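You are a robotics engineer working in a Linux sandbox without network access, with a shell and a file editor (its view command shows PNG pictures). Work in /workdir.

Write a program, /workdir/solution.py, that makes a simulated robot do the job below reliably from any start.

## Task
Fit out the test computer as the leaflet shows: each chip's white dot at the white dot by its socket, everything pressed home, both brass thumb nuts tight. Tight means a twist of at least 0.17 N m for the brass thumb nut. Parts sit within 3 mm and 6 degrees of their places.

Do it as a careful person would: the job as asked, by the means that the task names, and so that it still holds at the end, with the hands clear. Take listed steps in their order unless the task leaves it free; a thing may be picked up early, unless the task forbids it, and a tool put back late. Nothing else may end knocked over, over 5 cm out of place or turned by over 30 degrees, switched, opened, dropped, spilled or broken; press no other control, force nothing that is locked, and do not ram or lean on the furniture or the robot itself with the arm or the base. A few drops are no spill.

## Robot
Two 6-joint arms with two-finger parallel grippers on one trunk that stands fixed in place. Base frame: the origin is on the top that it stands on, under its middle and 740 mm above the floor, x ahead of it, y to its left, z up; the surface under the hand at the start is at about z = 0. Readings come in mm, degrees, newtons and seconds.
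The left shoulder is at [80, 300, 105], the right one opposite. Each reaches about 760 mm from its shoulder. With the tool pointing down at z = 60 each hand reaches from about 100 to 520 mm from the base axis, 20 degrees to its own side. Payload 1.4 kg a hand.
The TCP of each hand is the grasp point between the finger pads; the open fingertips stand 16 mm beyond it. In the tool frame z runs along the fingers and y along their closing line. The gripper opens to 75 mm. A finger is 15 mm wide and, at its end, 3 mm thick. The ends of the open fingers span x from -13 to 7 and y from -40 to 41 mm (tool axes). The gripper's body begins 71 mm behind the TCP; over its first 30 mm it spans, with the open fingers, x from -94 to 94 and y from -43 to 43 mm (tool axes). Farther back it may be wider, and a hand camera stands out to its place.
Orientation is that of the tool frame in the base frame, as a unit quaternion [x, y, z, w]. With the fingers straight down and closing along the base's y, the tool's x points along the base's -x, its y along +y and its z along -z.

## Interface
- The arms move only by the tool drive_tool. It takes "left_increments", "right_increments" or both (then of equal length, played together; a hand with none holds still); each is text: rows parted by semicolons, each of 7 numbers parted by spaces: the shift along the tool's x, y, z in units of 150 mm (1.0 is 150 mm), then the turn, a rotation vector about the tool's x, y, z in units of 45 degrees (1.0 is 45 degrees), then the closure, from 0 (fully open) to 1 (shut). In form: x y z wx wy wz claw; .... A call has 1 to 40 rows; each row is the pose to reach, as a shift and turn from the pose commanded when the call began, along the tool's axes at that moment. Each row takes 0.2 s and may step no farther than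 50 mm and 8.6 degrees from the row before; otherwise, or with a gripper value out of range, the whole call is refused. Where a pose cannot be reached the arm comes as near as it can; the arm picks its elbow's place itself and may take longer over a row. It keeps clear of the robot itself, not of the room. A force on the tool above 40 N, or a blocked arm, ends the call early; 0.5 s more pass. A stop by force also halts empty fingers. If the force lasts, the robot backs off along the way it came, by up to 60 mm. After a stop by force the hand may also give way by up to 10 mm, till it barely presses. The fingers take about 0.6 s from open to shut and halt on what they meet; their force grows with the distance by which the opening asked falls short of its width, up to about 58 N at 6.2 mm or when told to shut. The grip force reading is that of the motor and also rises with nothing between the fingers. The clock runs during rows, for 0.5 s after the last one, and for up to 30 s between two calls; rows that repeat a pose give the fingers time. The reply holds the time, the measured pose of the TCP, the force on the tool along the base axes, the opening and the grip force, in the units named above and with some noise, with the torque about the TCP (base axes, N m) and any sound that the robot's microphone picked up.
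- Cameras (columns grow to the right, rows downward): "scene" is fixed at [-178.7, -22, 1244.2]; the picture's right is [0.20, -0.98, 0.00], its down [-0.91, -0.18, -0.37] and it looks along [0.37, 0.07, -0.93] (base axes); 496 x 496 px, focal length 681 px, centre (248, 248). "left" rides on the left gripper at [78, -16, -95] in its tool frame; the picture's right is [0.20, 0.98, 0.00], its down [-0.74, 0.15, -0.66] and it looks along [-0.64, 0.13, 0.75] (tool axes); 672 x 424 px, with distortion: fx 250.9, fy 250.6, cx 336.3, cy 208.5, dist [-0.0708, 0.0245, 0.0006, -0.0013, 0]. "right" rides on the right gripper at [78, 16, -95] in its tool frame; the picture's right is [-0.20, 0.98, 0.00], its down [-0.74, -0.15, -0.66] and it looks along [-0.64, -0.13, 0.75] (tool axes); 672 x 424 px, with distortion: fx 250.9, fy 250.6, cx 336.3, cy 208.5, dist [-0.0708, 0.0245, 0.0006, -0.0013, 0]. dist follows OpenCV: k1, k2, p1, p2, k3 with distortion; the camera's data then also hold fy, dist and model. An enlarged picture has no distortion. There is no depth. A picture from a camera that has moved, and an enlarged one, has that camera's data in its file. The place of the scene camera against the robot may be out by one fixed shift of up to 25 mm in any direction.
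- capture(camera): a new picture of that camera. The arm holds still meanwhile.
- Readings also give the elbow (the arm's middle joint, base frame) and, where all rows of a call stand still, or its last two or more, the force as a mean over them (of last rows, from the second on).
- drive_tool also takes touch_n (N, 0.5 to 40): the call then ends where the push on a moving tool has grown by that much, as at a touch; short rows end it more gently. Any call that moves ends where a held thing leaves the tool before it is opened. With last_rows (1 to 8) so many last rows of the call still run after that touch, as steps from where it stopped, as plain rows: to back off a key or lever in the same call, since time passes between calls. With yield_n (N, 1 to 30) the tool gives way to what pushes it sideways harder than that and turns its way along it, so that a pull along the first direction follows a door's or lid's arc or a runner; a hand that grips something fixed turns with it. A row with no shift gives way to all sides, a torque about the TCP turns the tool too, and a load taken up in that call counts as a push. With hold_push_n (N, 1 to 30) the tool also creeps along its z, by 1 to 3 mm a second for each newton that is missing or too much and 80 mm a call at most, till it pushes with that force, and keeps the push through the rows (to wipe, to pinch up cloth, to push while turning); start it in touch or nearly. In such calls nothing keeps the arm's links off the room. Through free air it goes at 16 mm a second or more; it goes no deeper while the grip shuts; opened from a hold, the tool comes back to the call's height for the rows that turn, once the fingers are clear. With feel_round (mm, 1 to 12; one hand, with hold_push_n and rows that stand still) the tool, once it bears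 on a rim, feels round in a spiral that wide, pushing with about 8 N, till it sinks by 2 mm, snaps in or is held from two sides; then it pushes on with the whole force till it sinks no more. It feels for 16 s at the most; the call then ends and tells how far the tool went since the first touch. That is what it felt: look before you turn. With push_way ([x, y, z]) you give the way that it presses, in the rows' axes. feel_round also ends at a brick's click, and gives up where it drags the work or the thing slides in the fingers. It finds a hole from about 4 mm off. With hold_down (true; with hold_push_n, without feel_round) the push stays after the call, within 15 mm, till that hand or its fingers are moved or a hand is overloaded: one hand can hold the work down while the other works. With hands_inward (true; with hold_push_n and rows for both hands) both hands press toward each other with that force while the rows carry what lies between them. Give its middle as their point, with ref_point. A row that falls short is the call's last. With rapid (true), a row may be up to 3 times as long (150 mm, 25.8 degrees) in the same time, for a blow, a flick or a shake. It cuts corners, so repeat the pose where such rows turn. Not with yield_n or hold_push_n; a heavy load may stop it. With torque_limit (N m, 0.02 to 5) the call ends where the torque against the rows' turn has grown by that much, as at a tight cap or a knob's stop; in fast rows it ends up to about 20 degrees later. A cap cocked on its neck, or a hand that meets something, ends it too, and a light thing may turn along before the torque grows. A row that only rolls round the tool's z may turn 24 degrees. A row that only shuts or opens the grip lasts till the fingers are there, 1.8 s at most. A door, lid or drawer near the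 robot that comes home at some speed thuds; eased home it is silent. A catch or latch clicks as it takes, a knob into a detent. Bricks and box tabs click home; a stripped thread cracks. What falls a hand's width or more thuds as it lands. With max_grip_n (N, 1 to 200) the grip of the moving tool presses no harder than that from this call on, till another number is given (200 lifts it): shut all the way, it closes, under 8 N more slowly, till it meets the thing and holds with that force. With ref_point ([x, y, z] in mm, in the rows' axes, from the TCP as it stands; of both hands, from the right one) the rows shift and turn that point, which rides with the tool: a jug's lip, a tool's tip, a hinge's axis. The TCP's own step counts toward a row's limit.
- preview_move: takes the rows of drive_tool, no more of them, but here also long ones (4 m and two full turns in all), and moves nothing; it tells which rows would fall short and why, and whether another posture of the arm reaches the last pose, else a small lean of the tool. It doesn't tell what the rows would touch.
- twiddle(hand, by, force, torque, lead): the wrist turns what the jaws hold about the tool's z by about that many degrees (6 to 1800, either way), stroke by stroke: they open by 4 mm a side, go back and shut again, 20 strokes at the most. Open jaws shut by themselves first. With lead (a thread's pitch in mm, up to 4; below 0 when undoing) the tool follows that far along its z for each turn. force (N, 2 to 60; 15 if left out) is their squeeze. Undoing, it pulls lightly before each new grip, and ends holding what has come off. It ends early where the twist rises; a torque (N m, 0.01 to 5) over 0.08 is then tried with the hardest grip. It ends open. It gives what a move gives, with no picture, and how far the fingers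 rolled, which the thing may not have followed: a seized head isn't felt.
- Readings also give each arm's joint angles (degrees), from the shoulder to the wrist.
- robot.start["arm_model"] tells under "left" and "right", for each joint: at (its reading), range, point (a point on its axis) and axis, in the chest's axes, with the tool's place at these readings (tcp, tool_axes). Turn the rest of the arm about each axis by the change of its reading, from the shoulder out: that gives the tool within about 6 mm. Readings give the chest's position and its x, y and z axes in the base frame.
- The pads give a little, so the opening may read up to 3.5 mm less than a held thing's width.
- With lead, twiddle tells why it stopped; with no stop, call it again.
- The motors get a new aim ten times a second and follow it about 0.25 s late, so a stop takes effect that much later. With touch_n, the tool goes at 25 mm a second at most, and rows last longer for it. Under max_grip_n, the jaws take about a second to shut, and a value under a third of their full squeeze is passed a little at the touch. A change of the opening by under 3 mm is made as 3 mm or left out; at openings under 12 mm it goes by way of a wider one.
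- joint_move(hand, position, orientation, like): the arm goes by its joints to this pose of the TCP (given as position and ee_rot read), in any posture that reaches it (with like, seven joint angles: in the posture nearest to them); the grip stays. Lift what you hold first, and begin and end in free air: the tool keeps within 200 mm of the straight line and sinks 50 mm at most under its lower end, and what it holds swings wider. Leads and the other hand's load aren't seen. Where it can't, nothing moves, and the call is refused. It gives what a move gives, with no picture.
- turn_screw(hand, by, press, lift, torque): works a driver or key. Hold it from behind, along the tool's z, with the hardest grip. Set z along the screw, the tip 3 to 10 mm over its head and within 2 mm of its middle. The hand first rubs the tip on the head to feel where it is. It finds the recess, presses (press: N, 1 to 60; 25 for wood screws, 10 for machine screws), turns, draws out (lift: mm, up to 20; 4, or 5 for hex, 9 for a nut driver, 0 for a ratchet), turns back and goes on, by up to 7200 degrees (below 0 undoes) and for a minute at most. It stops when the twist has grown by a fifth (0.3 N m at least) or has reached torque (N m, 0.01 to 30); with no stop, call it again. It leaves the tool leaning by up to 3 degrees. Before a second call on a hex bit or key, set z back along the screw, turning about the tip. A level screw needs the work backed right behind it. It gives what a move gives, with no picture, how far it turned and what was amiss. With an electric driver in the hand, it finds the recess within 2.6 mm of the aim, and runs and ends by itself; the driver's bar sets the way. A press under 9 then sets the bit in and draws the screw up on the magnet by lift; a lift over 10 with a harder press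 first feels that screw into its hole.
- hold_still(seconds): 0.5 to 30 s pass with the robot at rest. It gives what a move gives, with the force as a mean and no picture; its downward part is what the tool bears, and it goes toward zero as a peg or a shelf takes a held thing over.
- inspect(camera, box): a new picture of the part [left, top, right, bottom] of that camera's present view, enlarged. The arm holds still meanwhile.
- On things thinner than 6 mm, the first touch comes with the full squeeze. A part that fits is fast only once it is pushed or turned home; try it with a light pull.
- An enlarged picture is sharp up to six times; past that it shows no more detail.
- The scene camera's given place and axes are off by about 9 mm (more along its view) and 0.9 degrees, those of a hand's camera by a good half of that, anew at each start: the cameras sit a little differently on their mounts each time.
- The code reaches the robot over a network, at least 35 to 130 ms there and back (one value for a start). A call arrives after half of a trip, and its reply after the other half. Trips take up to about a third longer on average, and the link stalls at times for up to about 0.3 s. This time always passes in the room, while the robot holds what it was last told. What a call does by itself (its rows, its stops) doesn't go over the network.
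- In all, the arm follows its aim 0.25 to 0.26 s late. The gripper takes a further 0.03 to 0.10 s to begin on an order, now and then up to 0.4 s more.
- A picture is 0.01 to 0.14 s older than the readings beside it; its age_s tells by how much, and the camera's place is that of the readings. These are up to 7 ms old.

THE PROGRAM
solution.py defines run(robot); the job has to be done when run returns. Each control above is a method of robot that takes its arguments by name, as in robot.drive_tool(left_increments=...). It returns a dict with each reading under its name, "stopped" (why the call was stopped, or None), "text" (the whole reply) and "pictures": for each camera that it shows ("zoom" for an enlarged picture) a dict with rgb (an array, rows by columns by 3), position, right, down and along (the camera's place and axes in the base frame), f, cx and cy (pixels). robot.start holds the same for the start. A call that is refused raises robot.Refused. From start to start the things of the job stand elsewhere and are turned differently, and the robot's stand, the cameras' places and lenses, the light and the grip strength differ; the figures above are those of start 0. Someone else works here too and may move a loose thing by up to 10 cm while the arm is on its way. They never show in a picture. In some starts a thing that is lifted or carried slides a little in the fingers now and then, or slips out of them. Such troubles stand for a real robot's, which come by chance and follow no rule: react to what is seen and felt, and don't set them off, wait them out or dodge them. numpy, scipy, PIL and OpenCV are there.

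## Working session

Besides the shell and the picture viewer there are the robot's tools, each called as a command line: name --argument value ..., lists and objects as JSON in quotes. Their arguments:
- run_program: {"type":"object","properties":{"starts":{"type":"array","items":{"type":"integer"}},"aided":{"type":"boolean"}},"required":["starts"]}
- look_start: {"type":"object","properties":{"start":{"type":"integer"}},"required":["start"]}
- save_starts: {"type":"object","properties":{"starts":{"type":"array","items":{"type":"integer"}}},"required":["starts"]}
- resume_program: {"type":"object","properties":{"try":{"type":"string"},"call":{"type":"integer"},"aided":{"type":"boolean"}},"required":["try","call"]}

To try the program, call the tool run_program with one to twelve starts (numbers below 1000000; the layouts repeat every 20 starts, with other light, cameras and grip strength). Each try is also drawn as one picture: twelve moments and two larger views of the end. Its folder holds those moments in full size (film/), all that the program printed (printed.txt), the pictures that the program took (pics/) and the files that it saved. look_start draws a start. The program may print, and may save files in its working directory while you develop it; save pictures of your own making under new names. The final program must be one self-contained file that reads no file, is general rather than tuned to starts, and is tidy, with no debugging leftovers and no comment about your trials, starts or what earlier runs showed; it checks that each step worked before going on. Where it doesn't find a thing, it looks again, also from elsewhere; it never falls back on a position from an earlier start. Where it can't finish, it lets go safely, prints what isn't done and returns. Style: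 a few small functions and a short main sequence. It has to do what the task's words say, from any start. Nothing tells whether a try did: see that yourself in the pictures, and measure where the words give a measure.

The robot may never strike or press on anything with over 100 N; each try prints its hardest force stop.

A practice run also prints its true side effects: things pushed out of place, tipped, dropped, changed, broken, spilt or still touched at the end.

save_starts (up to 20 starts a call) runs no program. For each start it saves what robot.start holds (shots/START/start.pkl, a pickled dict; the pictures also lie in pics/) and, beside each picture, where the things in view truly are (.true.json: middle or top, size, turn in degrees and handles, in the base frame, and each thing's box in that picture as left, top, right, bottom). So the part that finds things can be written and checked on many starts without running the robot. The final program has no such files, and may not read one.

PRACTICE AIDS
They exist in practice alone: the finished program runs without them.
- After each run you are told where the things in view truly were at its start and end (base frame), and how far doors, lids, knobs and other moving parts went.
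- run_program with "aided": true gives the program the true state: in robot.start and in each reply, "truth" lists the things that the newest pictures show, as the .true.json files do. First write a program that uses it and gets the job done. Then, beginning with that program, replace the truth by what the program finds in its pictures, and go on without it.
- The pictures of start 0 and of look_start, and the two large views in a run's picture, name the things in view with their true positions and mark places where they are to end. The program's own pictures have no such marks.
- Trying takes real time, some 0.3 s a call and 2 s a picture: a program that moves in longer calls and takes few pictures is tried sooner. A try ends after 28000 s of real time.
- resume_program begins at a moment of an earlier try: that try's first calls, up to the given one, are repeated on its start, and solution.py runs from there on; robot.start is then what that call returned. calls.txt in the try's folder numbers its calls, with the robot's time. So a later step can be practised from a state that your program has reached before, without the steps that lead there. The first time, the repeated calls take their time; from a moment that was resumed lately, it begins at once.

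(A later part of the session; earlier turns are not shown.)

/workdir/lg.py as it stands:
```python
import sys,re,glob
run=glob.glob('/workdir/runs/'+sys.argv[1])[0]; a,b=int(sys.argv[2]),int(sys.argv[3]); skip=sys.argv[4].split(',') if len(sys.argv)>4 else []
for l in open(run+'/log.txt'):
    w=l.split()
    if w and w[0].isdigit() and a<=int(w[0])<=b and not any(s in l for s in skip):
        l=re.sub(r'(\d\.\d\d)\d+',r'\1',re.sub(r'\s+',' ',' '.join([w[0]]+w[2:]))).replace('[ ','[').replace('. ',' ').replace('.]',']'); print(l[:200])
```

```bash
cd /workdir && cat src/h_handle.py
```

```text
# ---------------------------------------------------------------- picking and carrying

MOST_SWING = 60


def grip_at(x, y, bite, turn, tilt):
    """The tool's pose with its pads over this point and the lowest corner of the fingertips at this height."""
    tool = flat(0, 0, 0, turn) @ pose(turn=(0, 180 + tilt, 0))
    pad, tips = carry(tool, (1 - 4.5 * np.clip(tilt / 25, -1, 1), 0, 16)), carry(tool, [(7, 0, 16), (-5, 0, 16)])
    return flat(x - pad[0], y - pad[1], bite - tips[:, 2].min()) @ tool


@functools.cache
def grips(kind, by_ends):
    """Tool poses, in the part's frame, that take it from above by its sides or by its ends; and a cost for each."""
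    tools, costs = [], []
    spots = [kind.middle] if by_ends else [(offset, kind.middle[1]) for offset in kind.offsets]
    tilts, bites = (0, -10, 10, -15, 15, -20, 20, 24, 27, -30, 30, -38, -46), (kind.bite, (kind.bite + kind.height) / 2)
    for turn, tilt, (x, y), bite in itertools.product((0, 180), tilts, spots, bites[:1] if kind is LYING_FUSE else bites):
        tools.append(grip_at(x, y, bite, turn + 90 * by_ends, tilt))
        costs.append(abs(tilt) / (5 if kind is LYING_FUSE else 10) + abs(x - spots[0][0]) / 8 + 6 * (bite > kind.bite))
    return np.array(tools), np.array(costs)


def lean(in_fuse):
    """The angle from a fuse's axis to the tool's, about their closing line."""
    return np.degrees(np.arctan2(in_fuse[..., 0, 2], -in_fuse[..., 2, 2]))


def swung(in_fuse, angle):
    """The tool's pose in a fuse's frame once the fuse has been swung between the pads by this angle."""
    return FUSE_HEAD @ pose(turn=(0, angle, 0)) @ inv(FUSE_HEAD) @ in_fuse


def swingable(in_fuse):
    """Whether a grip has the head of a fuse well between the pads, so that it can be swung about it."""
    x, _, z = (inv(in_fuse) @ FUSE_HEAD)[:, :3, 3].T
    return (abs(x - 1) < 2.6) & (z < 14.8) & (abs(lean(in_fuse)) < 92)


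def hurdle(arm, tools, relief, opening):
    """For each row of tool poses: a cost for nearing things or the arm's limits; infinite where one of them can't be taken,
    or the first one can't be come at from above."""
    joints = arm.inverse(tools)
    slack = arm.slack(joints).min(1)
    cost = np.where(slack > 2, 8 / np.maximum(slack, 2) + np.maximum(60 - joints[:, :, 2].min(1), 0) / 10, np.inf)
    for column in joints.transpose(1, 0, 2):
        rows = np.flatnonzero(np.isfinite(cost))
        if len(rows):
            depth = intrusion(arm, column[rows], relief, opening)
            cost[rows] += np.where(depth > 3, np.inf, 2 * depth) + np.maximum(6 - elbow_room(arm, column[rows], opening) / 3, 0) ** 2
    rows = np.flatnonzero(np.isfinite(cost))
    if len(rows):
        cost[rows[intrusion(arm, above(arm, joints[rows, 0], 65), relief, opening, wide=True) > 2]] = np.inf
    return cost


@dataclass
class Move:
    """A part's pose, as turned to suit the grip, and the pose to which that arm can carry it; the tool's pose on each."""
    cost: float
    arm: Arm
    part: Part
    width: float
    start: np.ndarray
    grip: np.ndarray
    goal: np.ndarray
    hold: np.ndarray
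    direct: bool = False


def descent(arm, tools):
    return np.stack([lifted(arm, tools, height) for height in (0, 12, 24)], -3)


def takings(arm, relief, part, skew):
    """Tool poses that take a part with the pads at this skew to its sides, its width between them, and the cost of each
    with the part either way round. The pads turn it till its sides or its ends lie against them."""
    by_ends, middle = skew > 45, flat(*part.kind.middle)
    takes = middle @ flat(0, 0, 0, skew - 90 * by_ends) @ inv(middle) @ grips(part.kind, by_ends)[0]
    width = abs(flat(0, 0, 0, skew)[:2, 1]) @ (part.kind.length, part.kind.width)
    costs = np.array([hurdle(arm, descent(arm, part.pose @ flat(0, 0, 0, turn) @ takes), relief, width + 10) for turn in part.kind.turns])
    return takes, width, costs + (3 * by_ends + abs(skew - 90 * by_ends) / 5 if width < OPENING - 15 else np.inf)


def wipe(cell, arm, relief, in_fuse, angle):
    """Where a held fuse can be swung by this angle, or by as much of it as will go at once: the cost,
    the pose of the fuse against a post, its way from there, and the tool's pose on it."""
    angle = np.clip(angle, -MOST_SWING, MOST_SWING)
    side, reach, hold = np.sign(angle), FUSE_HEAD[2, 3] * abs(np.sin(np.radians(angle))), swung(in_fuse, angle)
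    way = np.array([flat(side * away, 0, height) for away, height in ((reach + 8, -12), (reach + 4, -21), (0, 0), (12, 10))])
    walls = np.array([cell.board.pose @ flat(*post, 56, yaw) @ flat(side * 6.9, 0) for post in POSTS for yaw in range(30, 360, 60)])
    costs = hurdle(arm, walls[:, None] @ way @ hold, relief, FUSE.width)
    return costs.min(), walls[costs.argmin()], way, hold


def awkward(cell, part):
    """A cost for taking a part where that has failed before, or a fuse that lies aslant."""
    return 8 * sum(norm(miss - part.pose[:3, 3]) < 12 for miss in cell.misses) + 15 * (part.kind is LYING_FUSE and part.pose[2, 2] < 0.98)


def plan(cell, arm, relief, part, goal, kind=None, skew=0):
    """The best way for this arm to carry a part to a goal: a seat for that kind, else a place on the table."""
    (takes, width, taking), (puts, costs) = takings(arm, relief, part, skew), grips(part.kind, skew > 45)
    way = [flat(0, 0, height) for height in ((0, kind.depth + 3, kind.depth + 14) if kind else (0, 12, 24))]
    way += [flat(0, 0, kind.depth, -turn) for turn in (50, 100) if kind is NUT]
    way += [pose(turn=(0, tilt, 0)) for tilt in (-5, 5) if kind is FUSE and not skew]
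    if kind is FUSE and part.kind is LYING_FUSE:
        rows, tilts = np.transpose(list(itertools.product(np.flatnonzero(swingable(inv(LIE) @ takes)), range(-30, 31, 10))))
        takes, taking, swings = takes[rows], taking[:, rows], lean(inv(LIE) @ takes[rows]) - tilts
        puts = np.array([swung(inv(LIE) @ take, swing) for take, swing in zip(takes, swings)])
        costs = np.where(abs(swings) < 110, costs[rows] + abs(swings) / 40 + abs(tilts) / 8, np.inf)
    goals = [goal @ flat(0, 0, 0, turn) for turn in (kind or part.kind).turns]
    putting = np.array([hurdle(arm, end @ np.array(way) @ puts[:, None], relief, width + 6) for end in goals])
    total = costs + taking.min(0) + 2 * putting.min(0) + awkward(cell, part) + 3 * cell.setbacks * cell.chance.random(len(costs))
    for row in np.argsort(total)[:np.isfinite(total).sum()] if kind is FUSE and part.kind is LYING_FUSE else ():
        if row == total.argmin():
            total[row] += sum(wipe(cell, arm, relief, swung(inv(LIE) @ takes[row], done), swings[row] - done)[0]
                              for done in (0, 0.6 * swings[row])) / 8
    best = total.argmin()
    start = part.pose @ flat(0, 0, 0, part.kind.turns[taking[:, best].argmin()])
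    return Move(total[best], arm, part, width, start, takes[best], goals[putting[:, best].argmin()], puts[best], kind is not None)


def cheapest(moves):
    return min(moves, key=lambda move: move.cost)


def free_places(cell, *arms):
    """Places on the table with room round them, those that suit these arms best first."""
    points = carry(cell.board.pose, AREA)
    points = points[(cell.relief().intrusion(points[:, None], 3) < MARGINS[3] + 1) & (points[:, 0] > 100)]
    stretch = np.max([abs(abs(points[:, 0] + 1j * points[:, 1] - arm.foot) - 340) for arm in arms], 0)
    return points[np.argsort(stretch)]


def resting_on(tool, point):
    """The tool's pose, shifted so that its shut fingertips rest on this point."""
    tips = carry(tool, list(itertools.product((7, -5), (-2.6, 2.6), (16,))))
    return pose(point - tips[tips[:, 2] < tips[:, 2].min() + 1].mean(0)) @ tool


def drags(cell, relief, part):
    """Moves that draw a loose part into the open under the shut fingertips: in a way that does not tip it, and not
    behind the robot, where the table ends. Fingers that lean far to one side hold it badly."""
    kind, body, moves = part.kind, carry(part.pose, part.kind.skin), []
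    top = carry(part.pose, (*kind.middle, kind.height - 0.5))
    tilts = np.array(list(itertools.product(range(0, 360, 15), (-48, -38, -20, 0, 20, 38, 48), (-38, -20, 0, 15, 30))))
    tools = np.array([resting_on(flat(0, 0, 0, yaw) @ pose(turn=(bank, 0, 0)) @ pose(turn=(0, 180 + tilt, 0)), top) for yaw, bank, tilt in tilts])
    leaning = abs(tilts[:, 1:]).sum(1) / 15 + 18 * (abs(tilts[:, 1]) > 30)
    starts = [hurdle(arm, descent(arm, tools), relief, 0) + leaning for arm in cell.arms]
    for bearing, length in itertools.product(range(0, 360, 20), (35, 70)):
        shift = flat(0, 0, 0, bearing)[:3, 0] * length
        rubs = relief.intrusion(body + np.linspace(0, shift, 15)[:, None] + (0, 0, 1), 0)
        tips = any(2.2 * kind.height * abs(shift @ part.pose[:3, :2]) / length > (kind.length, kind.width))
        goal = flat(*(part.pose[:2, 3] + shift[:2]), 0, heading(part.pose[:, 0]))
        if rubs.max() > rubs[0] or tips or goal[0, 3] < min(part.pose[0, 3], 0):
            continue
        after = min(takings(arm, relief, Part(kind, goal), 0)[2].min() for arm in cell.arms) + relief.intrusion(carry(goal, kind.skin), 2) / 4
        for arm, start in zip(cell.arms, starts):
            rows = np.argsort(start)[:30]
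            costs = start[rows] + hurdle(arm, np.array([pose(shift * k / 3) for k in (1, 2, 3)]) @ tools[rows, None], relief, 0) / 2
            grip = inv(part.pose) @ tools[rows[costs.argmin()]]
            moves.append(Move(3 + costs.min() + min(after, 16) / 2, arm, part, 0, part.pose, grip, pose(shift) @ part.pose, grip))
    return moves


def relays(cell, relief, part, kind, seat):
    """Moves that take a part to a place on the table from which it can get to its seat."""
    lifts = [(takings(arm, relief, part, skew)[2].min(), skew, arm)
             for arm in cell.arms for skew in ((0,) if kind is NUT else (0, -15, 15, -28, 28, -38, 38, 90, 75, 105, 60, 120))]
    lifts.sort(key=lambda lift: lift[0])
    moves = drags(cell, relief, part) if part.holder is None and lifts[0][0] + awkward(cell, part) > 8 else []
    for cost, skew, first in lifts[:4]:
        for second in cell.arms if np.isfinite(cost) else []:
            for place in free_places(cell, first, second)[:6]:
                options = [plan(cell, first, relief, part, flat(*place, yaw), None, skew) for yaw in range(0, 360 // len(part.kind.turns), 30)]
                for there in options:
                    if np.isfinite(there.cost):
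                        there.cost += plan(cell, second, relief, Part(part.kind, there.goal), seat, kind).cost
                if np.isfinite(cheapest(options).cost):
                    return moves + options
    return moves


def choose(cell, kind, seat):
    """The move that brings a part of this kind to its seat, or else nearer to it."""
    parts = [part for part in cell.parts if fitted_as(part) is kind and not part.home]
    reliefs = {part: cell.relief(part) for part in [part for part in parts if within(part, Thing(kind.shape, seat), 2).any()] or parts}
    moves = [plan(cell, arm, relief, part, seat, kind, 90 * (part.kind is FUSE)) for arm in cell.arms for part, relief in reliefs.items()]
    if moves and cheapest(moves).cost > 14 and kind not in (MEMORY, *CARDS):
        moves += [move for part, relief in reliefs.items() for move in relays(cell, relief, part, kind, seat)]
    if not moves:
        raise Trouble(f"no {kind.name} is in sight")
    if cheapest(moves).cost == np.inf:
        raise Lost(parts[cell.setbacks % len(parts)])
    return cheapest(moves)


def sight(cell, arm, anchor, points, doubt=(2, 2, 2, 0.6, 0.6, 0.6), least=0.45, needed=True):
    """Looks at these points and learns from the anchor, a thing that stands still, where the tool truly is.
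    Where the look is not needed, the anchor is only taken for lost if it ought to show well and does not."""
    if arm.held:
        arm.held.pose = arm.tool @ arm.held.in_hand
        points = [*points, *corners_of(arm.held, 4)]
    picture = arm.look(points)
    body = [anchor] + [part for part in cell.parts if part.home and anchor is cell.board]
    others = arm.hand(picture) + cell.things(*body)
    found = fit(picture, body, others, doubt, flat(*np.mean(points, 0)), 8, 0.65 if anchor is cell.board else 0.85)
    if found.score > least:
        arm.drift, picture.pose = inv(found.motion) @ arm.drift, inv(found.motion) @ picture.pose
    elif needed or (found.score < 0.2 and len(visible_edges(picture, body, others).points) > 80):
        raise Lost(anchor)
    return picture


def support(cell, part):
    """The holder or the board that a part rests in, else the part itself."""
    return part.holder or (cell.board if within(part, cell.board, 0).all() else part)


def see_part(cell, arm, part, first=False):
    """Looks at a part that is to be picked up, for the first time from nearby, or again with the fingers round it."""
    anchor, doubt = support(cell, part), 5 if first else 1
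    if anchor is part:
        height = 0.6 if part.kind is LYING_FUSE and part.pose[2, 3] < 1 else 2
        return sight(cell, arm, part, corners_of(part, 2.5 * doubt), (doubt, doubt, height, 0.6, 0.6, doubt), 0.4, first)
    picture = sight(cell, arm, anchor, corners_of(part, 15 + 15 * doubt), (doubt, doubt, 2, 0.6, 0.6, doubt / 2), 0.45, first)
    if anchor.shape is RACK:
        part.pose = flat(*part.pose[:3, 3], heading(part.pose[:, 0]))    # held upright, it does not bind in its slot
        return
    play = PLAY[TRAY][1:] if anchor.shape is TRAY else (doubt / 2, 0.3, 1, 1, 2)
    found = fit(picture, [part], arm.hand(picture) + cell.things(part), (doubt, *play), tries=6)
    if found.score > 0.58:
        part.pose = found.motion @ part.pose
    elif first:
        raise Lost(part)


def between_pads(kind, in_hand):
    """The pose in the hand once the pads have centred and squared the part."""
    axis, squared, centre = in_hand[:3, abs(in_hand[1, :2]).argmax()], np.eye(4), (*kind.middle, kind.bite)
    squared[:3, :3] = Rotation.align_vectors([(0, np.sign(axis[1]), 0)], [axis])[0].as_matrix() @ in_hand[:3, :3]
    squared[:3, 3] = carry(in_hand, centre) * (1, 0, 1) - carry(squared, centre)
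    return squared


def see_held(cell, arm, picture):
    """The pose of the held part by this picture, allowing for a slide in the fingers."""
    part = arm.held
    part.pose = arm.tool @ part.in_hand
    others, pads = arm.hand(picture) + cell.things(part), arm.tool @ flat(0, 0, 12)
    if part.kind in (FUSE, MEMORY, *CARDS):
        firm = fit(picture, [part], others, (0.5, 0.3, 0.3, 0.2, 0.3, 0.3), pads, 4, 0.85)
        play = (0.3, 0.4, 0.8 if part.kind is FUSE else 4, 2.5, 0.2, 0.3)
        slid = fit(picture, [part], others, play, flat(*pads[:3, 3], heading(pads[:, 1])), 10, 0.9)
    else:
        firm = fit(picture, [part], others, (0.3, 0.7, 0.3, 1, 0.3, 1), pads, 4)
        slid = fit(picture, [part], others, (2, 0.7, 2.5, 1, 5, 1), pads, 10, 0.9)
    if slid.score > firm.score + 0.15 and slid.count > 0.7 * firm.count:
        log("SLID", firm.score, slid.score)
        part.in_hand, firm = between_pads(part.kind, inv(arm.tool) @ slid.motion @ part.pose), slid
    part.pose = firm.motion @ part.pose


def show_held(cell, arm, doubt=5):
    """Holds the part up to the other hand's camera, face on, to see with both cameras how it sits between the fingers.
    Tells whether that could be made out."""
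    part, viewer, mirror = arm.held, cell.other(arm), (np.sign(arm.foot.imag), 1, 1, 1, 1, 1)
    cell.travel(arm, SHOWING * mirror + cell.chance.uniform(-3, 3, 6))
    own = arm.look(corners_of(Thing(part.shape, arm.tool @ part.in_hand), 12))
    part.pose, fingers, pads = arm.tool @ part.in_hand, arm.fingers(arm.tool), arm.tool @ flat(0, 0, 12)
    picture = viewer.glance(WATCHING * mirror, np.r_[corners_of(part, 12), carry(arm.tool, [(-60, 0, -55), (20, 0, -55)])])
    others = [Thing(PALM_SHAPE, arm.tool)] + viewer.hand(picture) + cell.things(part)
    picture.pose = inv(fit(picture, [part] + fingers, others, (3, 3, 3, 0.7, 0.7, 0.7), pads, 10, 0.6).motion) @ picture.pose
    hand = fit(picture, fingers, [part] + others, (2, 0.1, 2, 0.1, 1, 0.1), pads, 10, 0.9)
    picture.pose = inv(hand.motion) @ picture.pose
    held = fit_views([(view, fingers + others) for view in (picture, own)], [part], (3, 0.2, 3, 0.2, doubt, 0.3), pads, 2 * doubt, 0.85)
    log("SHOWN", held.score, hand.score, gap(inv(pads) @ part.pose, inv(pads) @ held.motion @ part.pose))
    log_views([(view, fingers + others) for view in (picture, own)], part, held)
    clear = min(held.score, hand.score) > 0.4
    if clear:
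        part.in_hand = between_pads(part.kind, inv(arm.tool) @ held.motion @ part.pose)
    return clear


def approach(cell, move, opening):
    """Brings the hand by sight to just above its grip on the part. Tells the way up from there."""
    arm, part, grip = move.arm, move.part, move.grip
    part.pose = move.start
    cell.take_up(arm)
    arm.grip(opening)
    cell.travel(arm, above(arm, arm.inverse(part.pose @ grip), 60))
    see_part(cell, arm, part, first=True)
    cell.glimpses.clear()
    arm.drift = cell.shift(support(cell, part), inv(arm.drift)) @ arm.drift
    way = descent(arm, part.pose @ grip)
    rise = (way[1] - way[0])[:3, 3] / 12
    arm.settle(way[1], tries=1)
    see_part(cell, arm, part)
    arm.settle(pose(5 * rise) @ part.pose @ grip, within=0.8)
    return rise


def drag(cell, move):
    arm, shift, base = move.arm, (move.goal - move.start)[:3, 3], beneath(cell, move.part)
    rise = approach(cell, move, 0)
    tools = [pose(shift * share) @ move.part.pose @ move.grip for share in np.linspace(0, 1, 15)]
    arm.slide(-6 * rise, 2)
    arm.follow(tools[:1] * 4 + tools, 10 if move.part.kind is SINK else 5)
    log("dragged", gap(tools[-1], arm.tool), arm.force, truth(move.part.kind.name.split()[-1]))
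    back_off(arm, 40)
    cell.parts = [part for part in cell.parts if part is not base]
    look_for(cell, move.part, move.goal[:3, 3])


def topple(cell, place):
    """Strokes across a place with the shut fingertips, to lay down a fuse that stands there on its head or its side."""
    relief, point, options = cell.relief(), np.r_[place[:2, 3], max(place[2, 3] + 3, 9)], []
    cell.glimpses.clear()
    turns = np.array(list(itertools.product(range(0, 360, 30), (0, -20, 20, -38))))
    tools = np.array([resting_on(grip_at(0, 0, 0, *turn), point) for turn in turns])
    for arm, skew in itertools.product(cell.arms, range(0, 360, 30)):
        along = flat(0, 0, 0, skew + heading(place[:, 0]))[:3, 0]
        ways = np.array([pose(along * reach) for reach in np.linspace(-22, 12, 12)]) @ tools[:, None]
        costs = hurdle(arm, raised(ways[:, ::3], -2), relief, 4) + abs(turns[:, 1]) / 10 + 6 * abs(np.sin(np.radians(skew)))
        landing = relief.intrusion(((point + 15 * along) * (1, 1, 0))[None], 2) / 4
        options.append((costs.min() + landing + 3 * cell.chance.random(), arm, ways[costs.argmin()]))
    cost, arm, way = min(options, key=lambda option: option[0])
    log('TOPPLE', arm.side, round(cost, 1), place[:3, 3], heading(place[:, 0]), way[0, :3, 3], way[-1, :3, 3], truth('fuse'))
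    if cost < np.inf:
        cell.take_up(arm)
        arm.grip(0)
        cell.travel(arm, above(arm, arm.inverse(way[0]), 30))
        arm.settle(way[0], tries=2)
        arm.follow(way)
        back_off(arm, 40)


def beneath(cell, part):
    """The holder that a part stands in, or a loose part that it lies on or against; else None."""
    return part.holder or next((other for other in cell.parts if other is not part and not other.holder and within(part, other, 3).any()), None)


def stays(cell, arm, base):
    """Whether a thing has stayed where it is as a part was lifted off it."""
    picture, arm.held.pose = arm.look(corners_of(base)), arm.tool @ arm.held.in_hand
    found = fit(picture, [base], arm.hand(picture) + cell.things(base), (2, 2, 2, 0.6, 0.6, 1), tries=4)
    return found.score > (0.5 if base in cell.holders else 0.35) and (found.motion @ base.pose - base.pose)[2, 3] < 8


def touch_down(cell, arm, part, grip, rise):
    """Lets the fingertips down onto the table, which tells their height, till they stand at their grip on the part."""
    for _ in range(3):
        arm.slide(-11 * rise, 2)
        height = arm.tip_height(arm.tool)
        if abs(height) > 4:
            raise Trouble(f"the fingers do not get round the {part.kind.name}")
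        arm.drift = raised(arm.drift, -height)
        sight(cell, arm, part, corners_of(part, 4), (1.5, 1.5, 0.15, 0.3, 0.3, 1), 0.3, needed=False)
        log("touched", height, gap(np.eye(4), inv(arm.tool) @ part.pose @ grip), arm.force)
        if abs((inv(arm.tool) @ part.pose @ grip)[0, 3]) < (1.3 if part.kind is LYING_FUSE else 2.5):
            return
        arm.slide(11 * rise)
        arm.settle(pose(5 * rise) @ part.pose @ grip, within=0.8)
    raise Trouble(f"the fingers can't be set beside the {part.kind.name}")


def pick(cell, move):
    arm, part, grip = move.arm, move.part, move.grip
    way, relief = descent(arm, move.start @ grip)[None], cell.relief(part)
    cell.misses.append(move.start[:3, 3])
    rise = approach(cell, move, move.width + next((play - 4 for play in (32, 24) if hurdle(arm, way, relief, move.width + play)[0] < 2), 10))
    if arm.tip_height(part.pose @ grip) < 1 and part.pose[2, 2] > 0.995:
        touch_down(cell, arm, part, grip, rise)
    else:
        arm.slide(-(4 if isinstance(beneath(cell, part), Part) else 5.5) * rise, 2)
        see_part(cell, arm, part)
    if norm(gap(arm.tool, part.pose @ grip)[:3]) > 6:
        raise Trouble(f"the fingers do not get round the {part.kind.name}")
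    arm.grip(0, 50)
    log("gripped", gap(between_pads(part.kind, inv(arm.tool) @ part.pose), inv(grip)), arm.width)
    if not 0.15 * move.width < arm.width < move.width + 3:
        raise Lost(part)
    lift(cell, arm, part, rise)
    cell.misses.pop()


def lift(cell, arm, part, rise):
    """Lifts the gripped part. Where it is fast, or the thing beneath it comes along, it is put back."""
    arm.held, arm.held_width, holder, base = part, arm.width, part.holder, beneath(cell, part)
    part.arm, part.in_hand, part.holder, part.placed = arm, between_pads(part.kind, inv(arm.tool) @ part.pose), None, False
    low = arm.tool[2, 3]
    arm.slide(26 * rise)
    if arm.tool[2, 3] < low + 5 or (base and not stays(cell, arm, base)):
        arm.slide(-28 * rise, 2)
        if holder is cell.board:
            arm.press(part.kind.push, part.in_hand[:3, 3])
        let_go(arm)
        part.holder, part.placed = holder, holder is cell.board
        raise Lost(base or part)
    part.place = None


def let_go(arm):
    part, arm.held = arm.held, None
    part.pose = arm.tool @ part.in_hand
    arm.grip(arm.width + 12)


def put_down(cell, arm, place):
    part = arm.held
    cell.travel(arm, arm.inverse(raised(place, 14) @ inv(part.in_hand)))
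    arm.settle(raised(place, 7) @ inv(part.in_hand), tries=1)
    arm.slide((0, 0, -12), 2)
    let_go(arm)
    part.pose = place
    back_off(arm, 40)
```

```bash
cd /workdir && cat src/j_main.py && python lg.py 086_start216 405 520 | cut -c1-260 | head -150
```

```text
# ---------------------------------------------------------------- the job

def set_up(cell):
    score, cell.board.pose = find_board(cell.scene, [], (300, 100), 450, (10, 10, 0.3, 0.1, 0.1, 4))
    if score < 0.2:
        cell.scene = Picture(cell.robot.capture(camera="scene")["pictures"]["scene"])
        score, cell.board.pose = find_board(cell.scene, [], (300, 100), 450, (10, 10, 0.3, 0.1, 0.1, 4))
    if cell.board.pose is None:
        raise Trouble("the board is not in sight")
    for arm in cell.arms:
        cell.calibrate(arm)
    cell.take_up(cell.arms[0])
    survey(cell, lambda: not missing(cell), cell.board.pose[:3, 3])


def fetch(cell, kind, place):
    """Gets a part of this kind into the hand that can seat it, and gives it its place, as turned to suit the grip."""
    for _ in range(6):
        move = choose(cell, kind, cell.board.pose @ place)
        log("MOVE", kind.name, move.arm.side, move.direct, "grip" if move.width else "DRAG", move.cost, gap(np.eye(4), move.start), (move.goal - move.start)[:2, 3], "tilt", turn_of(flat(0, 0, 0, 90 - heading(move.grip[:, 1])) @ move.grip @ pose(turn=(0, 180, 0)))[1], move.grip[:3, 3])
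        turned = inv(cell.board.pose) @ move.goal
        (pick if move.width else drag)(cell, move)
        if move.direct:
            if move.part.kind is LYING_FUSE:
                stand_up(cell, move.arm, cell.board.pose @ turned, lean(move.hold))
            move.part.place = turned
            return
        if move.width:
            put_down(cell, move.arm, move.goal)
    raise Trouble(f"the {kind.name} can't be brought to its seat")


def bound_for(part, place):
    return part.place is not None and norm(gap(part.place, place)[:3]) < 1


def put_in(cell, kind, place):
    """Gets a part of this kind into its seat and lets it go. One that is in the hand for this seat is used."""
    if cell.active.held and not bound_for(cell.active.held, place):
        set_aside(cell, cell.active)
    if not cell.active.held:
        fetch(cell, kind, place)
    arm, part = cell.active, cell.active.held
    (start_nut if kind is NUT else insert)(cell, arm, cell.board.pose @ part.place)
    let_go(arm)
    part.holder, part.placed = cell.board, True
    arm.slide((0, 0, 25))
    return part


def go_back(cell, place):
    """Takes the hand back to a part that has been let go at this place, if there is one."""
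    for part in cell.parts:
        if part.placed and bound_for(part, place):
            seat = cell.board.pose @ part.place
            cell.take_up(part.arm)
            cell.travel(part.arm, part.arm.inverse(raised(seat, 30) @ inv(part.in_hand)))
            see_board(cell, part.arm, seat)
            return part


def needs_regrip(cell, place):
    """Whether there is little room at this place for a hand that holds a fuse by its sides, and none stands ready to be taken by its faces."""
    holds = np.array([grip_at(0, 0, FUSE.bite, turn, tilt) for turn in FUSE.turns for tilt in range(-30, 31, 5)])
    ways = np.array([raised(cell.board.pose @ place, height) for height in (0, 9, 20)]) @ holds[:, None]
    room = max((hurdle(arm, ways, cell.relief(), FUSE.width + 6) < 4).sum() for arm in cell.arms)
    log("room", room)
    return room < 5 and not any(part.kind is FUSE for part in cell.parts)


def fit_part(cell, kind, place):
    part = go_back(cell, place) or put_in(cell, kind, place)
    seat = cell.board.pose @ part.place
    (screw_on if kind is NUT else press_home)(cell, part, seat)
    part.home, arm = True, cell.active
    if norm(gap(seat, arm.drift @ seat)[:2]) > 5:
        arm.drift = cell.shift(cell.board, inv(arm.drift)) @ arm.drift
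    return part


def set_aside(cell, arm):
    """Puts the held part down on the table. One that can't stand there is forgotten."""
    part, relief = arm.held, cell.relief()
    tipped = [pose(turn=(0, tip, 0)) for tip in ((-90, 90, -45, 45, 0) if part.kind is FUSE else (0,))]
    places = np.array([flat(*place, yaw) @ raised(tip, -carry(tip, part.kind.skin)[:, 2].min())
                       for place in free_places(cell, arm)[:20] for yaw in range(0, 360, 30) for tip in tipped])
    costs = hurdle(arm, np.array([raised(places, height) for height in (0, 14)]).swapaxes(0, 1) @ inv(part.in_hand), relief, arm.width + 12)
    put_down(cell, arm, places[costs.argmin()])
    if part.kind in (FUSE, MEMORY, *CARDS):
        cell.parts.remove(part)


def find_board_again(cell, arm):
    for _ in range(6):
        cell.look_elsewhere(arm, cell.board.pose[:3, 3], (0, 0, 1), (300, 380))
        if relocate_board(cell, arm, arm.look(corners_of(cell.board, 120))):
            return
    raise Trouble("the board is not in sight")


def left_at_seat(cell, gone):
    """Whether this is a part that stands upright in a slot and was lost right over its seat, so that it may be in it."""
    return (isinstance(gone, Part) and gone.place is not None and norm(gap(gone.pose, cell.board.pose @ gone.place)[:2]) < 60
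            and (gone.kind in (MEMORY, *CARDS) or (gone.kind is FUSE and gone.holder is None)))


def recover(cell, trouble):
    """Backs off, frees the hand unless it is worth another try, and looks for whatever is no longer where it was."""
    arm, gone = cell.active, getattr(trouble, "thing", None)
    around = arm.tool[:3, 3]
    if not arm.held:
        arm.grip(max(arm.width, 12) + 10)
    back_off(arm, 25)
    arm.anchor()
    arm.lag = np.zeros(6)
    if gone is cell.board:
        find_board_again(cell, arm)
    elif left_at_seat(cell, gone):
        gone.holder, gone.placed = cell.board, True
    elif not (arm.held and arm.held.kind in (MEMORY, *CARDS)):
        if arm.held:
            set_aside(cell, arm)
        look_for(cell, gone, around)


def do_step(cell, kind, place):
    trouble = None
    for cell.setbacks in range(9):
        try:
            if trouble:
                recover(cell, trouble)
            if place is FUSE_PLACES[0] and needs_regrip(cell, place):
                fit_part(cell, kind, FUSE_PLACES[1]).home = False
            return fit_part(cell, kind, place)
        except cell.troubles as caught:
            log("TROUBLE", repr(caught)[:80])
            trouble = caught
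    raise Trouble(f"the {kind.name} can't be fitted ({trouble})")


def stand_back(cell):
    arm = cell.active
    with contextlib.suppress(*cell.troubles):
        if arm.held:
            set_aside(cell, arm)
    with contextlib.suppress(*cell.troubles):
        arm.grip(max(arm.width, 30))
        cell.park(arm)


def run(robot):
    cell, left = Cell(robot), list(SEATS)
    try:
        set_up(cell)
        while left:
            do_step(cell, *left[0])
            left.pop(0)
        print("Done: every part is home and both thumb nuts are tight.")
    except cell.troubles as trouble:
        print(f"Stopped: {trouble}. Not fitted: {', '.join(kind.name for kind, _ in left)}.")
    if cell.board.pose is not None:
        stand_back(cell)
405 fit#267 sight BOARD 0.70 n=614 [-0.2 0.2 0.3 -0.1 0.1 -0.1] 0.4s
407 fit#268 sight BOARD 0.79 n=598 [-0.2 1.1 -0.9 -0.1 0.2 0.1] 0.3s
407 fit#269 seated 5
407 seen at seat 0.80 0.32 0.56 [0.18 0.14 0.29 2 -0.85 0.39]
407 CHECKPOINT
407 STEP 6 fuse
407 MOVE fuse right False grip 10.51 [482.66 -5.53 20 -0.28 -0.02 -112.14] [-319.39 0.81] tilt -20.00 [6.15 -0 17.73]
413 fit#270 sight fuse 0.49 n=80 [3.6 -7.8 -0.7 0.1 -0.1 1.8] 0.3s
415 fit#271 sight fuse 0.61 n=38 [0.3 -1.7 -6.3 -0 0.2 -0.1] 0.4s
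418 fit#272 sight fuse 0.46 n=104 [-0.1 0.2 -0.8 -0 -0.1 0.7] 0.5s
419 gripped [1.39 -0 0.38 -0 -0.07 -0 ] 0.0
419 TROUBLE Lost('the fuse is not where it was')
426 LOOKOUT left [60 25 60 83 110 -100]
427 fit#273 search BOARD 0.76 n=354 [1.9 1.4 0.2 0.1 -0.2 -0.4] 0.2s
427 candidate 0.59 [493.26 -7.76 2.25] 18
428 fit#274 fit_loose LYING_FUSE 0.81 n=113 [2 -1.6 -6.5 0.4 3.8 1.7] 0.2s
428 fit#275 fit_loose LYING_FUSE 0.52 n=135 [2.1 0.3 -4 2.2 4 1.6] 0.2s
428 score fuse [np.float64(0.81), np.float64(0.52)] [490.76 -2.17 13.52 -3.54 2.84 -111.48]
429 LOOKOUT left [80 25 60 83 110 -100]
430 fit#276 search BOARD 0.75 n=617 [2.8 -0.9 1.6 -0.3 -0.3 -0 ] 0.4s
431 fit#277 fit_holder RACK 0.99 n=321 [-0 0 1.1 0 0.4 0 ] 0.1s
432 LOOKOUT left [40 0 90 83 110 -100]
433 fit#278 search BOARD 0.61 n=305 [2.3 5.5 -1.9 0.7 -0.2 0.2] 0.2s
434 fit#279 fit_holder TRAY 0.99 n=243 [-0.6 -1.2 -0.6 -0.1 -0.1 0.1] 0.0s
434 candidate 0.60 [491.19 -11.72 2.25] 18
435 fit#280 fit_loose LYING_FUSE 0.71 n=64 [-0 -0.6 -0.2 -0.9 -11 5 ] 0.2s
435 fit#281 fit_loose LYING_FUSE 0.56 n=112 [1.4 0.8 -1.9 10.6 0.1 -3.5] 0.3s
435 score fuse [np.float64(0.71), np.float64(0.56)] [486.94 6.11 19.79 10.18 -7.9 -107.9 ]
435 FOUND fuse loose [486.09 7.72 22.04 10.18 -7.9 -107.9 ]
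436 LOOKOUT left [20 35 60 83 70 100]
437 fit#282 search BOARD 0.86 n=663 [0.2 1.9 -3 0.1 -0.2 -0.3] 0.1s
438 fit#283 fit_loose LYING_FUSE 0.82 n=43 [3.5 -7.6 -0.2 -0 -0.1 -2.8] 0.2s
438 fit#284 fit_loose LYING_FUSE 0.37 n=63 [5.1 -9.8 -13.3 1.1 7.4 -1.8] 0.1s
438 fit#285 fit_loose LYING_FUSE 0.29 n=96 [4.3 -6.2 -0.7 -0 0 -5.6] 0.2s
438 fit#286 fit_loose LYING_FUSE 0.42 n=69 [5.6 -8.2 -10 -3.1 5.2 -5.9] 0.2s
438 score fuse [np.float64(0.82), np.float64(0.42)] [489.77 -1.14 19.76 0.04 -0.06 -110.76]
438 CONFIRMED fuse False [489.72 -1.13 20.01 0.04 -0.06 -110.76]
438 MOVE fuse right False DRAG 7.67 [489.72 -1.13 20.01 0.04 -0.06 -110.76] [-35 -60.62] tilt 0.06 [11.46 -0.31 20.57]
443 fit#287 sight fuse 0.68 n=29 [-4.4 1.4 -0.4 0 -0 0.1] 0.5s
445 fit#288 sight fuse 0.61 n=78 [0.7 -0.6 -0.8 0.4 0.2 -1.3] 0.5s
452 dragged [-10.54 -7.11 -18.21 -3.29 2.9 -0.32] [1.5 1.8 1.5] [([445.0, -60.0, 11.0], [8.0, 13.0], 164.0, 90), ([239.0, 56.0, 26.0], [17.0, 36.0], -90.0, 0)]
457 LOOKOUT left [60 25 60 83 110 -100]
458 fit#289 search BOARD 0.74 n=348 [1.8 1.7 0.5 0.1 -0.2 -0.3] 0.4s
458 candidate 0.35 [449.09 -16.95 3.9 ] -1
459 fit#290 fit_loose BAR 0.78 n=634 [0.8 -0.4 0.1 -0 -0.1 -0.9] 1.0s
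459 score clamp bar [np.float64(0.78)] [450.28 -17.02 -0.18 0.07 -0.08 -91.95]
459 FOUND clamp bar loose [450.28 -17.02 -0.18 0.07 -0.08 -91.95]
459 candidate 0.61 [454.25 -63.05 2.25] 24
460 fit#291 fit_loose LYING_FUSE 0.90 n=101 [-0.8 -0.7 1.1 -4.8 4.5 3.8] 0.2s
460 fit#292 fit_loose LYING_FUSE 0.57 n=75 [1.4 0.7 -1 3.3 -0 4 ] 0.2s
460 score fuse [np.float64(0.9), np.float64(0.57)] [454.01 -56.25 8.62 -7.43 -1.61 -107.14]
460 FOUND fuse loose [454.35 -56.63 7.12 -7.43 -1.61 -107.14]
461 LOOKOUT left [40 35 60 83 90 100]
462 fit#293 search BOARD 0.86 n=513 [-0.3 0.6 -1.7 -0.3 0.4 -0 ] 0.2s
464 fit#294 fit_loose LYING_FUSE 0.73 n=98 [-0.3 -0.5 0.3 -0.1 0.3 0.6] 0.5s
464 fit#295 fit_loose LYING_FUSE 0.79 n=129 [-0.1 -0.4 0.4 3.4 -3.4 0.7] 0.6s
464 fit#296 fit_loose LYING_FUSE 0.53 n=116 [1.6 1.8 -1.7 0 -0.1 0.5] 0.8s
464 fit#297 fit_loose LYING_FUSE 0.53 n=133 [0.1 1.7 -0.2 10 -4.8 0.8] 0.4s
464 score fuse [np.float64(0.73), np.float64(0.53)] [454.24 -57.02 7.77 -0.33 0.14 -106.55]
464 CONFIRMED fuse False [454.39 -56.98 7.52 -0.33 0.14 -106.55]
465 LOOKOUT left [40 0 90 60 90 -100]
466 fit#298 search BOARD 0.73 n=471 [2.4 2.8 -1.2 0.3 -0.3 0 ] 0.5s
467 fit#299 fit_loose BAR 0.50 n=477 [0.5 3.3 -1.9 -0.1 0 -0.2] 1.0s
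467 fit#300 fit_loose BAR 0.87 n=367 [-0 -0.2 -0.4 -0.2 -0 -0.1] 0.1s
467 score clamp bar [np.float64(0.87)] [450.27 -17.19 -0.61 -0.1 -0.28 -92.06]
467 CONFIRMED clamp bar False [448.33 -9.11 12.39 -0.1 -0.28 -92.06]
467 MOVE fuse right False grip 15.97 [454.39 -56.98 7.52 -0.33 0.14 -106.55] [-291.13 52.26] tilt -30.00 [8.24 -0.01 17.66]
472 fit#301 sight fuse 0.64 n=137 [-0.4 0.6 -4.7 -0.5 0.2 -0.2] 0.8s
474 fit#302 sight fuse 0.60 n=154 [0.8 -0.3 0 -0.5 0.4 0.1] 0.6s
479 fit#303 sight fuse 0.60 n=158 [-0.5 -0 -0.6 -0.5 0.3 0.1] 0.4s
479 TROUBLE Trouble('the fingers do not get round the fuse')
482 MOVE fuse right False grip 22.87 [453.95 -56.42 7.52 -0.33 0.14 -106.71] [-290.69 51.7 ] tilt -30.00 [8.24 -0.01 17.66]
485 fit#304 sight fuse 0.61 n=144 [0.5 -0.5 -4 -0.4 0.2 0.1] 0.5s
487 fit#305 sight fuse 0.64 n=155 [0.3 -0.1 -0.7 -0.6 0.8 -0.9] 0.3s
490 fit#306 sight fuse 0.63 n=153 [0 -0.2 -0.2 -0.6 0 0.1] 0.2s
491 gripped [-0.65 -2.14 0.04 7.58 -0.71 12.94] 17.9
492 held [-6 2 5] tilt 92 est 3 w 17.9 F [0.4 -0.2 -2 ]
493 fit#307 stays clamp bar 0.65 n=252 [3.1 -2.1 0.3 -0.8 -0.1 2.8] 0.2s
494 held [-5 -8 1] tilt 91 est 0 w 17.9 F [2 1.3 -0.2]
495 held [-5 -8 1] tilt 91 est 0 w 17.9 F [0.2 1.1 0.8]
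496 held [-5 -8 1] tilt 91 est 0 w 17.9 F [-0.7 -2.7 8.6]
498 MOVE fuse right True grip 4.40 [163.26 -4.72 0 -0 -0 -90 ] [84.33 17.46] tilt -1.40e-14 [-1 0 16.3]
501 fit#308 sight fuse 0.83 n=116 [0.1 -6.9 -0.8 0 0.3 1.3] 0.3s
503 fit#309 sight fuse 0.89 n=151 [0.9 0.5 -0.6 -0.3 0.2 -0.2] 0.1s
507 fit#310 sight fuse 0.76 n=147 [-0.9 -1.1 -0.1 -0 0 0.5] 0.2s
507 touched 1.93 [2.19 0.96 -0.22 0.02 0.04 -0.49] [-0.3 2.3 5.9]
515 fit#311 sight fuse 0.72 n=148 [-0.2 -0 -0.1 -0.1 0 0.6] 0.6s
515 touched 0.15 [-0.22 0.54 -0.19 -0.11 0.18 -0.52] [0.3 -0.1 4.8]
516 gripped [-0.29 0 0.2 -0 -0.34 -0 ] 17.9
517 held [-6 -0 -1] tilt 91 est 1 w 17.9 F [1.3 -0.4 -1.2]
518 held [-7 5 2] tilt 77 est 75 w 17.9 F [4.2 3.1 3.8]
```

```bash
cd /workdir && cat src/f_cell.py && grep -n "BAR\b\|LYING_FUSE" src/b_models.py && sed -n 1,145p src/b_models.py | grep -n "class \|def "
```

```text
# ---------------------------------------------------------------- the cell

def corners_of(thing, margin=0.0):
    low, high = thing.shape.bounds[:, 0].min(0) - margin, thing.shape.bounds[:, 1].max(0) + margin
    return carry(thing.pose, list(itertools.product(*zip(low, high))))


def within(part, thing, margin):
    """Which points of the part lie in the box round the thing, widened by this margin."""
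    points, bounds = carry(inv(thing.pose) @ part.pose, part.kind.skin), thing.shape.bounds
    return np.all((points > bounds[:, 0].min(0) - margin) & (points < bounds[:, 1].max(0) + margin), axis=1)


def table_tint(picture, board):
    """The colour cast of a picture, from the table round the board."""
    around = [(u, v, 0) for u in range(-380, 381, 20) for v in range(-300, 191, 20) if abs(u) > 135 or abs(v) > 115]
    pixels = picture.pixels(carry(board, around))
    colours = picture.sample(pixels[None])[0][picture.holds(pixels)]
    like = likeness(colours, TABLE)
    tint = np.median(np.exp(colours[like >= np.median(like)]) - DARK, axis=0) / TABLE[:3]
    return tint / tint.mean()


def find_board(picture, others, middle, span, doubt):
    """The board's pose as this picture has it, and the score of that. A pose that shows little of the board counts less."""
    best = 0.0, None
    for _, place in itertools.islice(spot(picture, BOARD, flat(*middle, 0, -90), span, 4, 30), 3):
        found = fit(picture, [Thing(BOARD, place)], others, doubt, tries=10, enough=0.65)
        best = max(best, (found.score * min(found.count / 200, 1), found.motion @ place), key=lambda pair: pair[0])
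        if best[0] > 0.6:
            break
    return best


def apart(postures, others):
    """How far each posture is from the nearest of the others."""
    return norm((postures[:, None] - others) * (1.5, 1, 1, 1, 1.5, 0.5), axis=2).min(1)


class Cell:
    """The two arms and all that is known of the things on the table."""

    def __init__(self, robot):
        self.robot, self.arms = robot, [Arm(robot, side) for side in ("left", "right")]
        self.board, self.holders, self.parts, self.sightings = Thing(BOARD, None), [], [], []
        self.searched, self.active, self.setbacks, self.chance = set(), self.arms[0], 0, np.random.default_rng(0)
        self.scene, self.misses, self.dropped, self.glimpses = Picture(robot.start["pictures"]["scene"]), [], [], []

    @property
    def troubles(self):
        """What a step may end with: a failed check, a refused call, or a search or sum that has no result."""
        return Trouble, self.robot.Refused, ValueError, IndexError

    def things(self, *without):
        return [thing for thing in [self.board, *self.holders, *self.parts] if thing.pose is not None and thing not in without]

    def relief(self, *without):
        """What the arms have to keep clear of, with room for tray and rack as long as they have not been found."""
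        fixed = [Thing(ROOM, self.board.pose), Thing(STANDS, np.eye(4))] + [Thing(CLUTTER, self.board.pose)] * (len(self.holders) < 2)
        return Relief(self.things(self.active.held, *without) + fixed)

    def shift(self, thing, motion):
        """Moves a thing on the table, with the parts that are in it, by the level share of this motion."""
        moved = motion @ thing.pose
        motion = flat(*moved[:2, 3], thing.pose[2, 3], heading(motion[:, 0])) @ pose(-thing.pose[:3, 3])
        for part in self.contents(thing):
            part.pose, part.seen_from = motion @ part.pose, None if part.seen_from is None else carry(motion, part.seen_from)
        thing.pose = motion @ thing.pose
        return motion

    def contents(self, thing):
        """The parts that stand in a thing, or lie on or against it."""
        return [part for part in self.parts if part.holder is thing or (
            part.holder is None and part not in (thing, self.active.held) and within(part, thing, 4).any())]

    def travel(self, arm, joints):
        load = None if arm.held is None else carry(arm.held.in_hand, arm.held.kind.skin)
        joints = arm.bounded(joints)
        stops = route(arm, joints, self.relief(), load)
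        arm.drift = np.eye(4)
        if not arm.drive(arm.sweep([stop - arm.offsets for stop in stops])) or norm(gap(arm.tool, arm.forward(joints))[:3]) > 25:
            raise Trouble("the arm was stopped on its way")

    def try_travel(self, arm, joints):
        with contextlib.suppress(Trouble):
            self.travel(arm, joints)
            return True
        return False

    def look_elsewhere(self, arm, point, along, distances=(200, 260)):
        """Takes the camera to some other place nearby from which it sees this point, if it can along this line."""
        joints, sights = viewpoints(arm, point, distances, self.relief())
        away = norm(joints - arm.joints, axis=1)
        order = np.argsort(away / 100 + 3 * (away < 20) - 2 * abs(sights @ along) + self.chance.random(len(joints)) / 2)
        any(self.try_travel(arm, joints[k]) for k in order[:3])

    def other(self, arm):
        return self.arms[arm is self.arms[0]]

    def take_up(self, arm):
        """Gets the other arm out of this one's way. A stop of that one has set this one's command anew as well."""
        self.park(self.other(arm))
        if arm is not self.active:
            arm.anchor()
        self.active = arm

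    def park(self, arm):
        if abs(arm.joints + arm.offsets - PARKED).max() > 6:
            self.travel(arm, PARKED)
        if arm.opening < 55 and not arm.held:
            arm.grip(60)

    def calibrate(self, arm):
        """Looks at the board and the fingers in many postures, and solves for joint offsets and camera mount.
        Where the board is not found, the next posture lies nearer to one in which it was."""
        self.take_up(arm)
        targets = carry(self.board.pose, [(u, v, PCB) for u, v in ((0, 0), (-60, -30), (60, -30), (40, 40))])
        relief = self.relief()
        choices = np.concatenate([viewpoints(arm, target, (190, 250, 330), relief)[0] for target in targets])
        cameras, taken, seen, stride = arm.forward(choices) @ arm.mount, [], [], np.inf
        merit = cameras[:, 2, 3] - 2 * norm(np.cross(cameras[:, :3, 3] - targets[0], cameras[:, :3, :3] @ (0, -0.3, 0.95)), axis=1)
        for _ in range(30):
            taken.append(choices[merit.argmax()])
            if self.try_travel(arm, taken[-1]):
                if len(seen) < 4:
                    arm.grip((OPENING, 45, 20, 60)[len(seen)])
                if self.sight_board(arm, len(seen)):
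                    seen, stride = seen + taken[-1:], 2 * stride
                    if len(seen) <= 4:
                        self.sight_fingers(arm)
                elif seen:
                    stride = max(apart(taken[-1][None], seen)[0] / 2, 30)
            if len(seen) >= 9:
                arm.calibrated = True
                return
            merit = apart(choices, taken) * (apart(choices, seen) < stride if seen else 1)
        raise Trouble(f"the {arm.side} camera does not find the board")

    def sight_board(self, arm, seen):
        picture = arm.look(corners_of(self.board, 10 if seen else 150))
        others = arm.hand(picture) + self.things(self.board)
        if seen:
            doubt = (8, 8, 8, 2, 2, 2) if seen < 4 else (3, 3, 3, 0.8, 0.8, 0.8)
            place = self.board.pose
        else:
            doubt, (_, place) = (3, 3, 3, 1, 1, 1), find_board(picture, others, self.board.pose[:2, 3], 220, (8, 8, 8, 2.5, 2.5, 4))
            if place is None:
                return False
        found = fit(picture, [Thing(BOARD, place)], others, doubt, picture.pose, tries=12, enough=0.65)
        if found.score < 0.5 or found.count < 80:
            return False
        if not seen:
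            arm.tint = table_tint(picture, found.motion @ place)
        self.add_sighting(arm, picture, found, place, (0.7, 0.7, 0.7, 0.2, 0.2, 0.2))
        return True

    def sight_fingers(self, arm):
        picture = arm.look(carry(arm.tool, list(itertools.product((7,), (-50, 50), (20, -35)))))
        *fingers, palm = arm.hand(picture)
        found = fit(picture, fingers, [palm] + self.things(), (4, 4, 4, 0.4, 0.4, 0.4), picture.pose, tries=10)
        if found.score > 0.55:
            self.add_sighting(arm, picture, found, palm.pose @ ROUNDING, (0.1, 0.1, 0.3, 0.02, 0.02, 0.1), False)

    def add_sighting(self, arm, picture, found, place, noise, of_board=True):
        spread = inv(found.weight + 1e-3 * np.eye(6)) + np.diag(np.square(noise))
        seen = inv(picture.pose) @ found.motion @ place
        self.sightings.append((arm, arm.joints, inv(seen), np.linalg.cholesky(inv(spread)).T, of_board))
        self.solve()

    def solve(self):
        """The joint offsets, camera mounts and board pose that suit all sightings best."""
        def misses(values):
            rows = [values[:24] / np.tile([2] * 6 + [4] * 3 + [0.5] * 3, 2)]
            for arm, own in zip(self.arms, values[:24].reshape(2, 12)):
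                arm.offsets, arm.camera_error = own[:6], pose(own[6:9], own[9:])
            self.board.pose = flat(*values[24:26], 0, values[26])
            for arm, joints, seen, weight, of_board in self.sightings:
                place = inv(arm.forward(joints + arm.offsets)) @ self.board.pose if of_board else np.eye(4)
                rows.append(weight @ gap(np.eye(4), inv(arm.mount) @ place @ seen))
            return np.concatenate(rows)

        now = [np.r_[arm.offsets, gap(np.eye(4), arm.camera_error)] for arm in self.arms]
        start = np.r_[now[0], now[1], self.board.pose[:2, 3], heading(self.board.pose[:, 0])]
        misses(least_squares(misses, start, loss="soft_l1", f_scale=2, ftol=1e-4, max_nfev=12).x)
101:LYING_FUSE = Kind("fuse", [(carry(LIE, corners), paint) for corners, paint in FUSE.solids], 0.3, offsets=(5, 0))
107:BAR = Kind("clamp bar", [rounded(118, 18, 4, 7.8, BLACK)] + [drum(x, 0, 7.8, 7.85, 7, (90, 85, 70, 1)) for x in (-49, 49)],
118:         + [(BAR, flat(-55, 46, 86.4, 90))] + [(NUT, flat(*post, 94.2)) for post in POSTS])
37:def finger(side):
57:class Kind:
68:    def __post_init__(self):
75:def chip(name, length, top, paint, *marks):
81:def card(name, paint):
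88:def rounded(length, width, radius, height, paint):
132:class Part:
144:    def shape(self):
```

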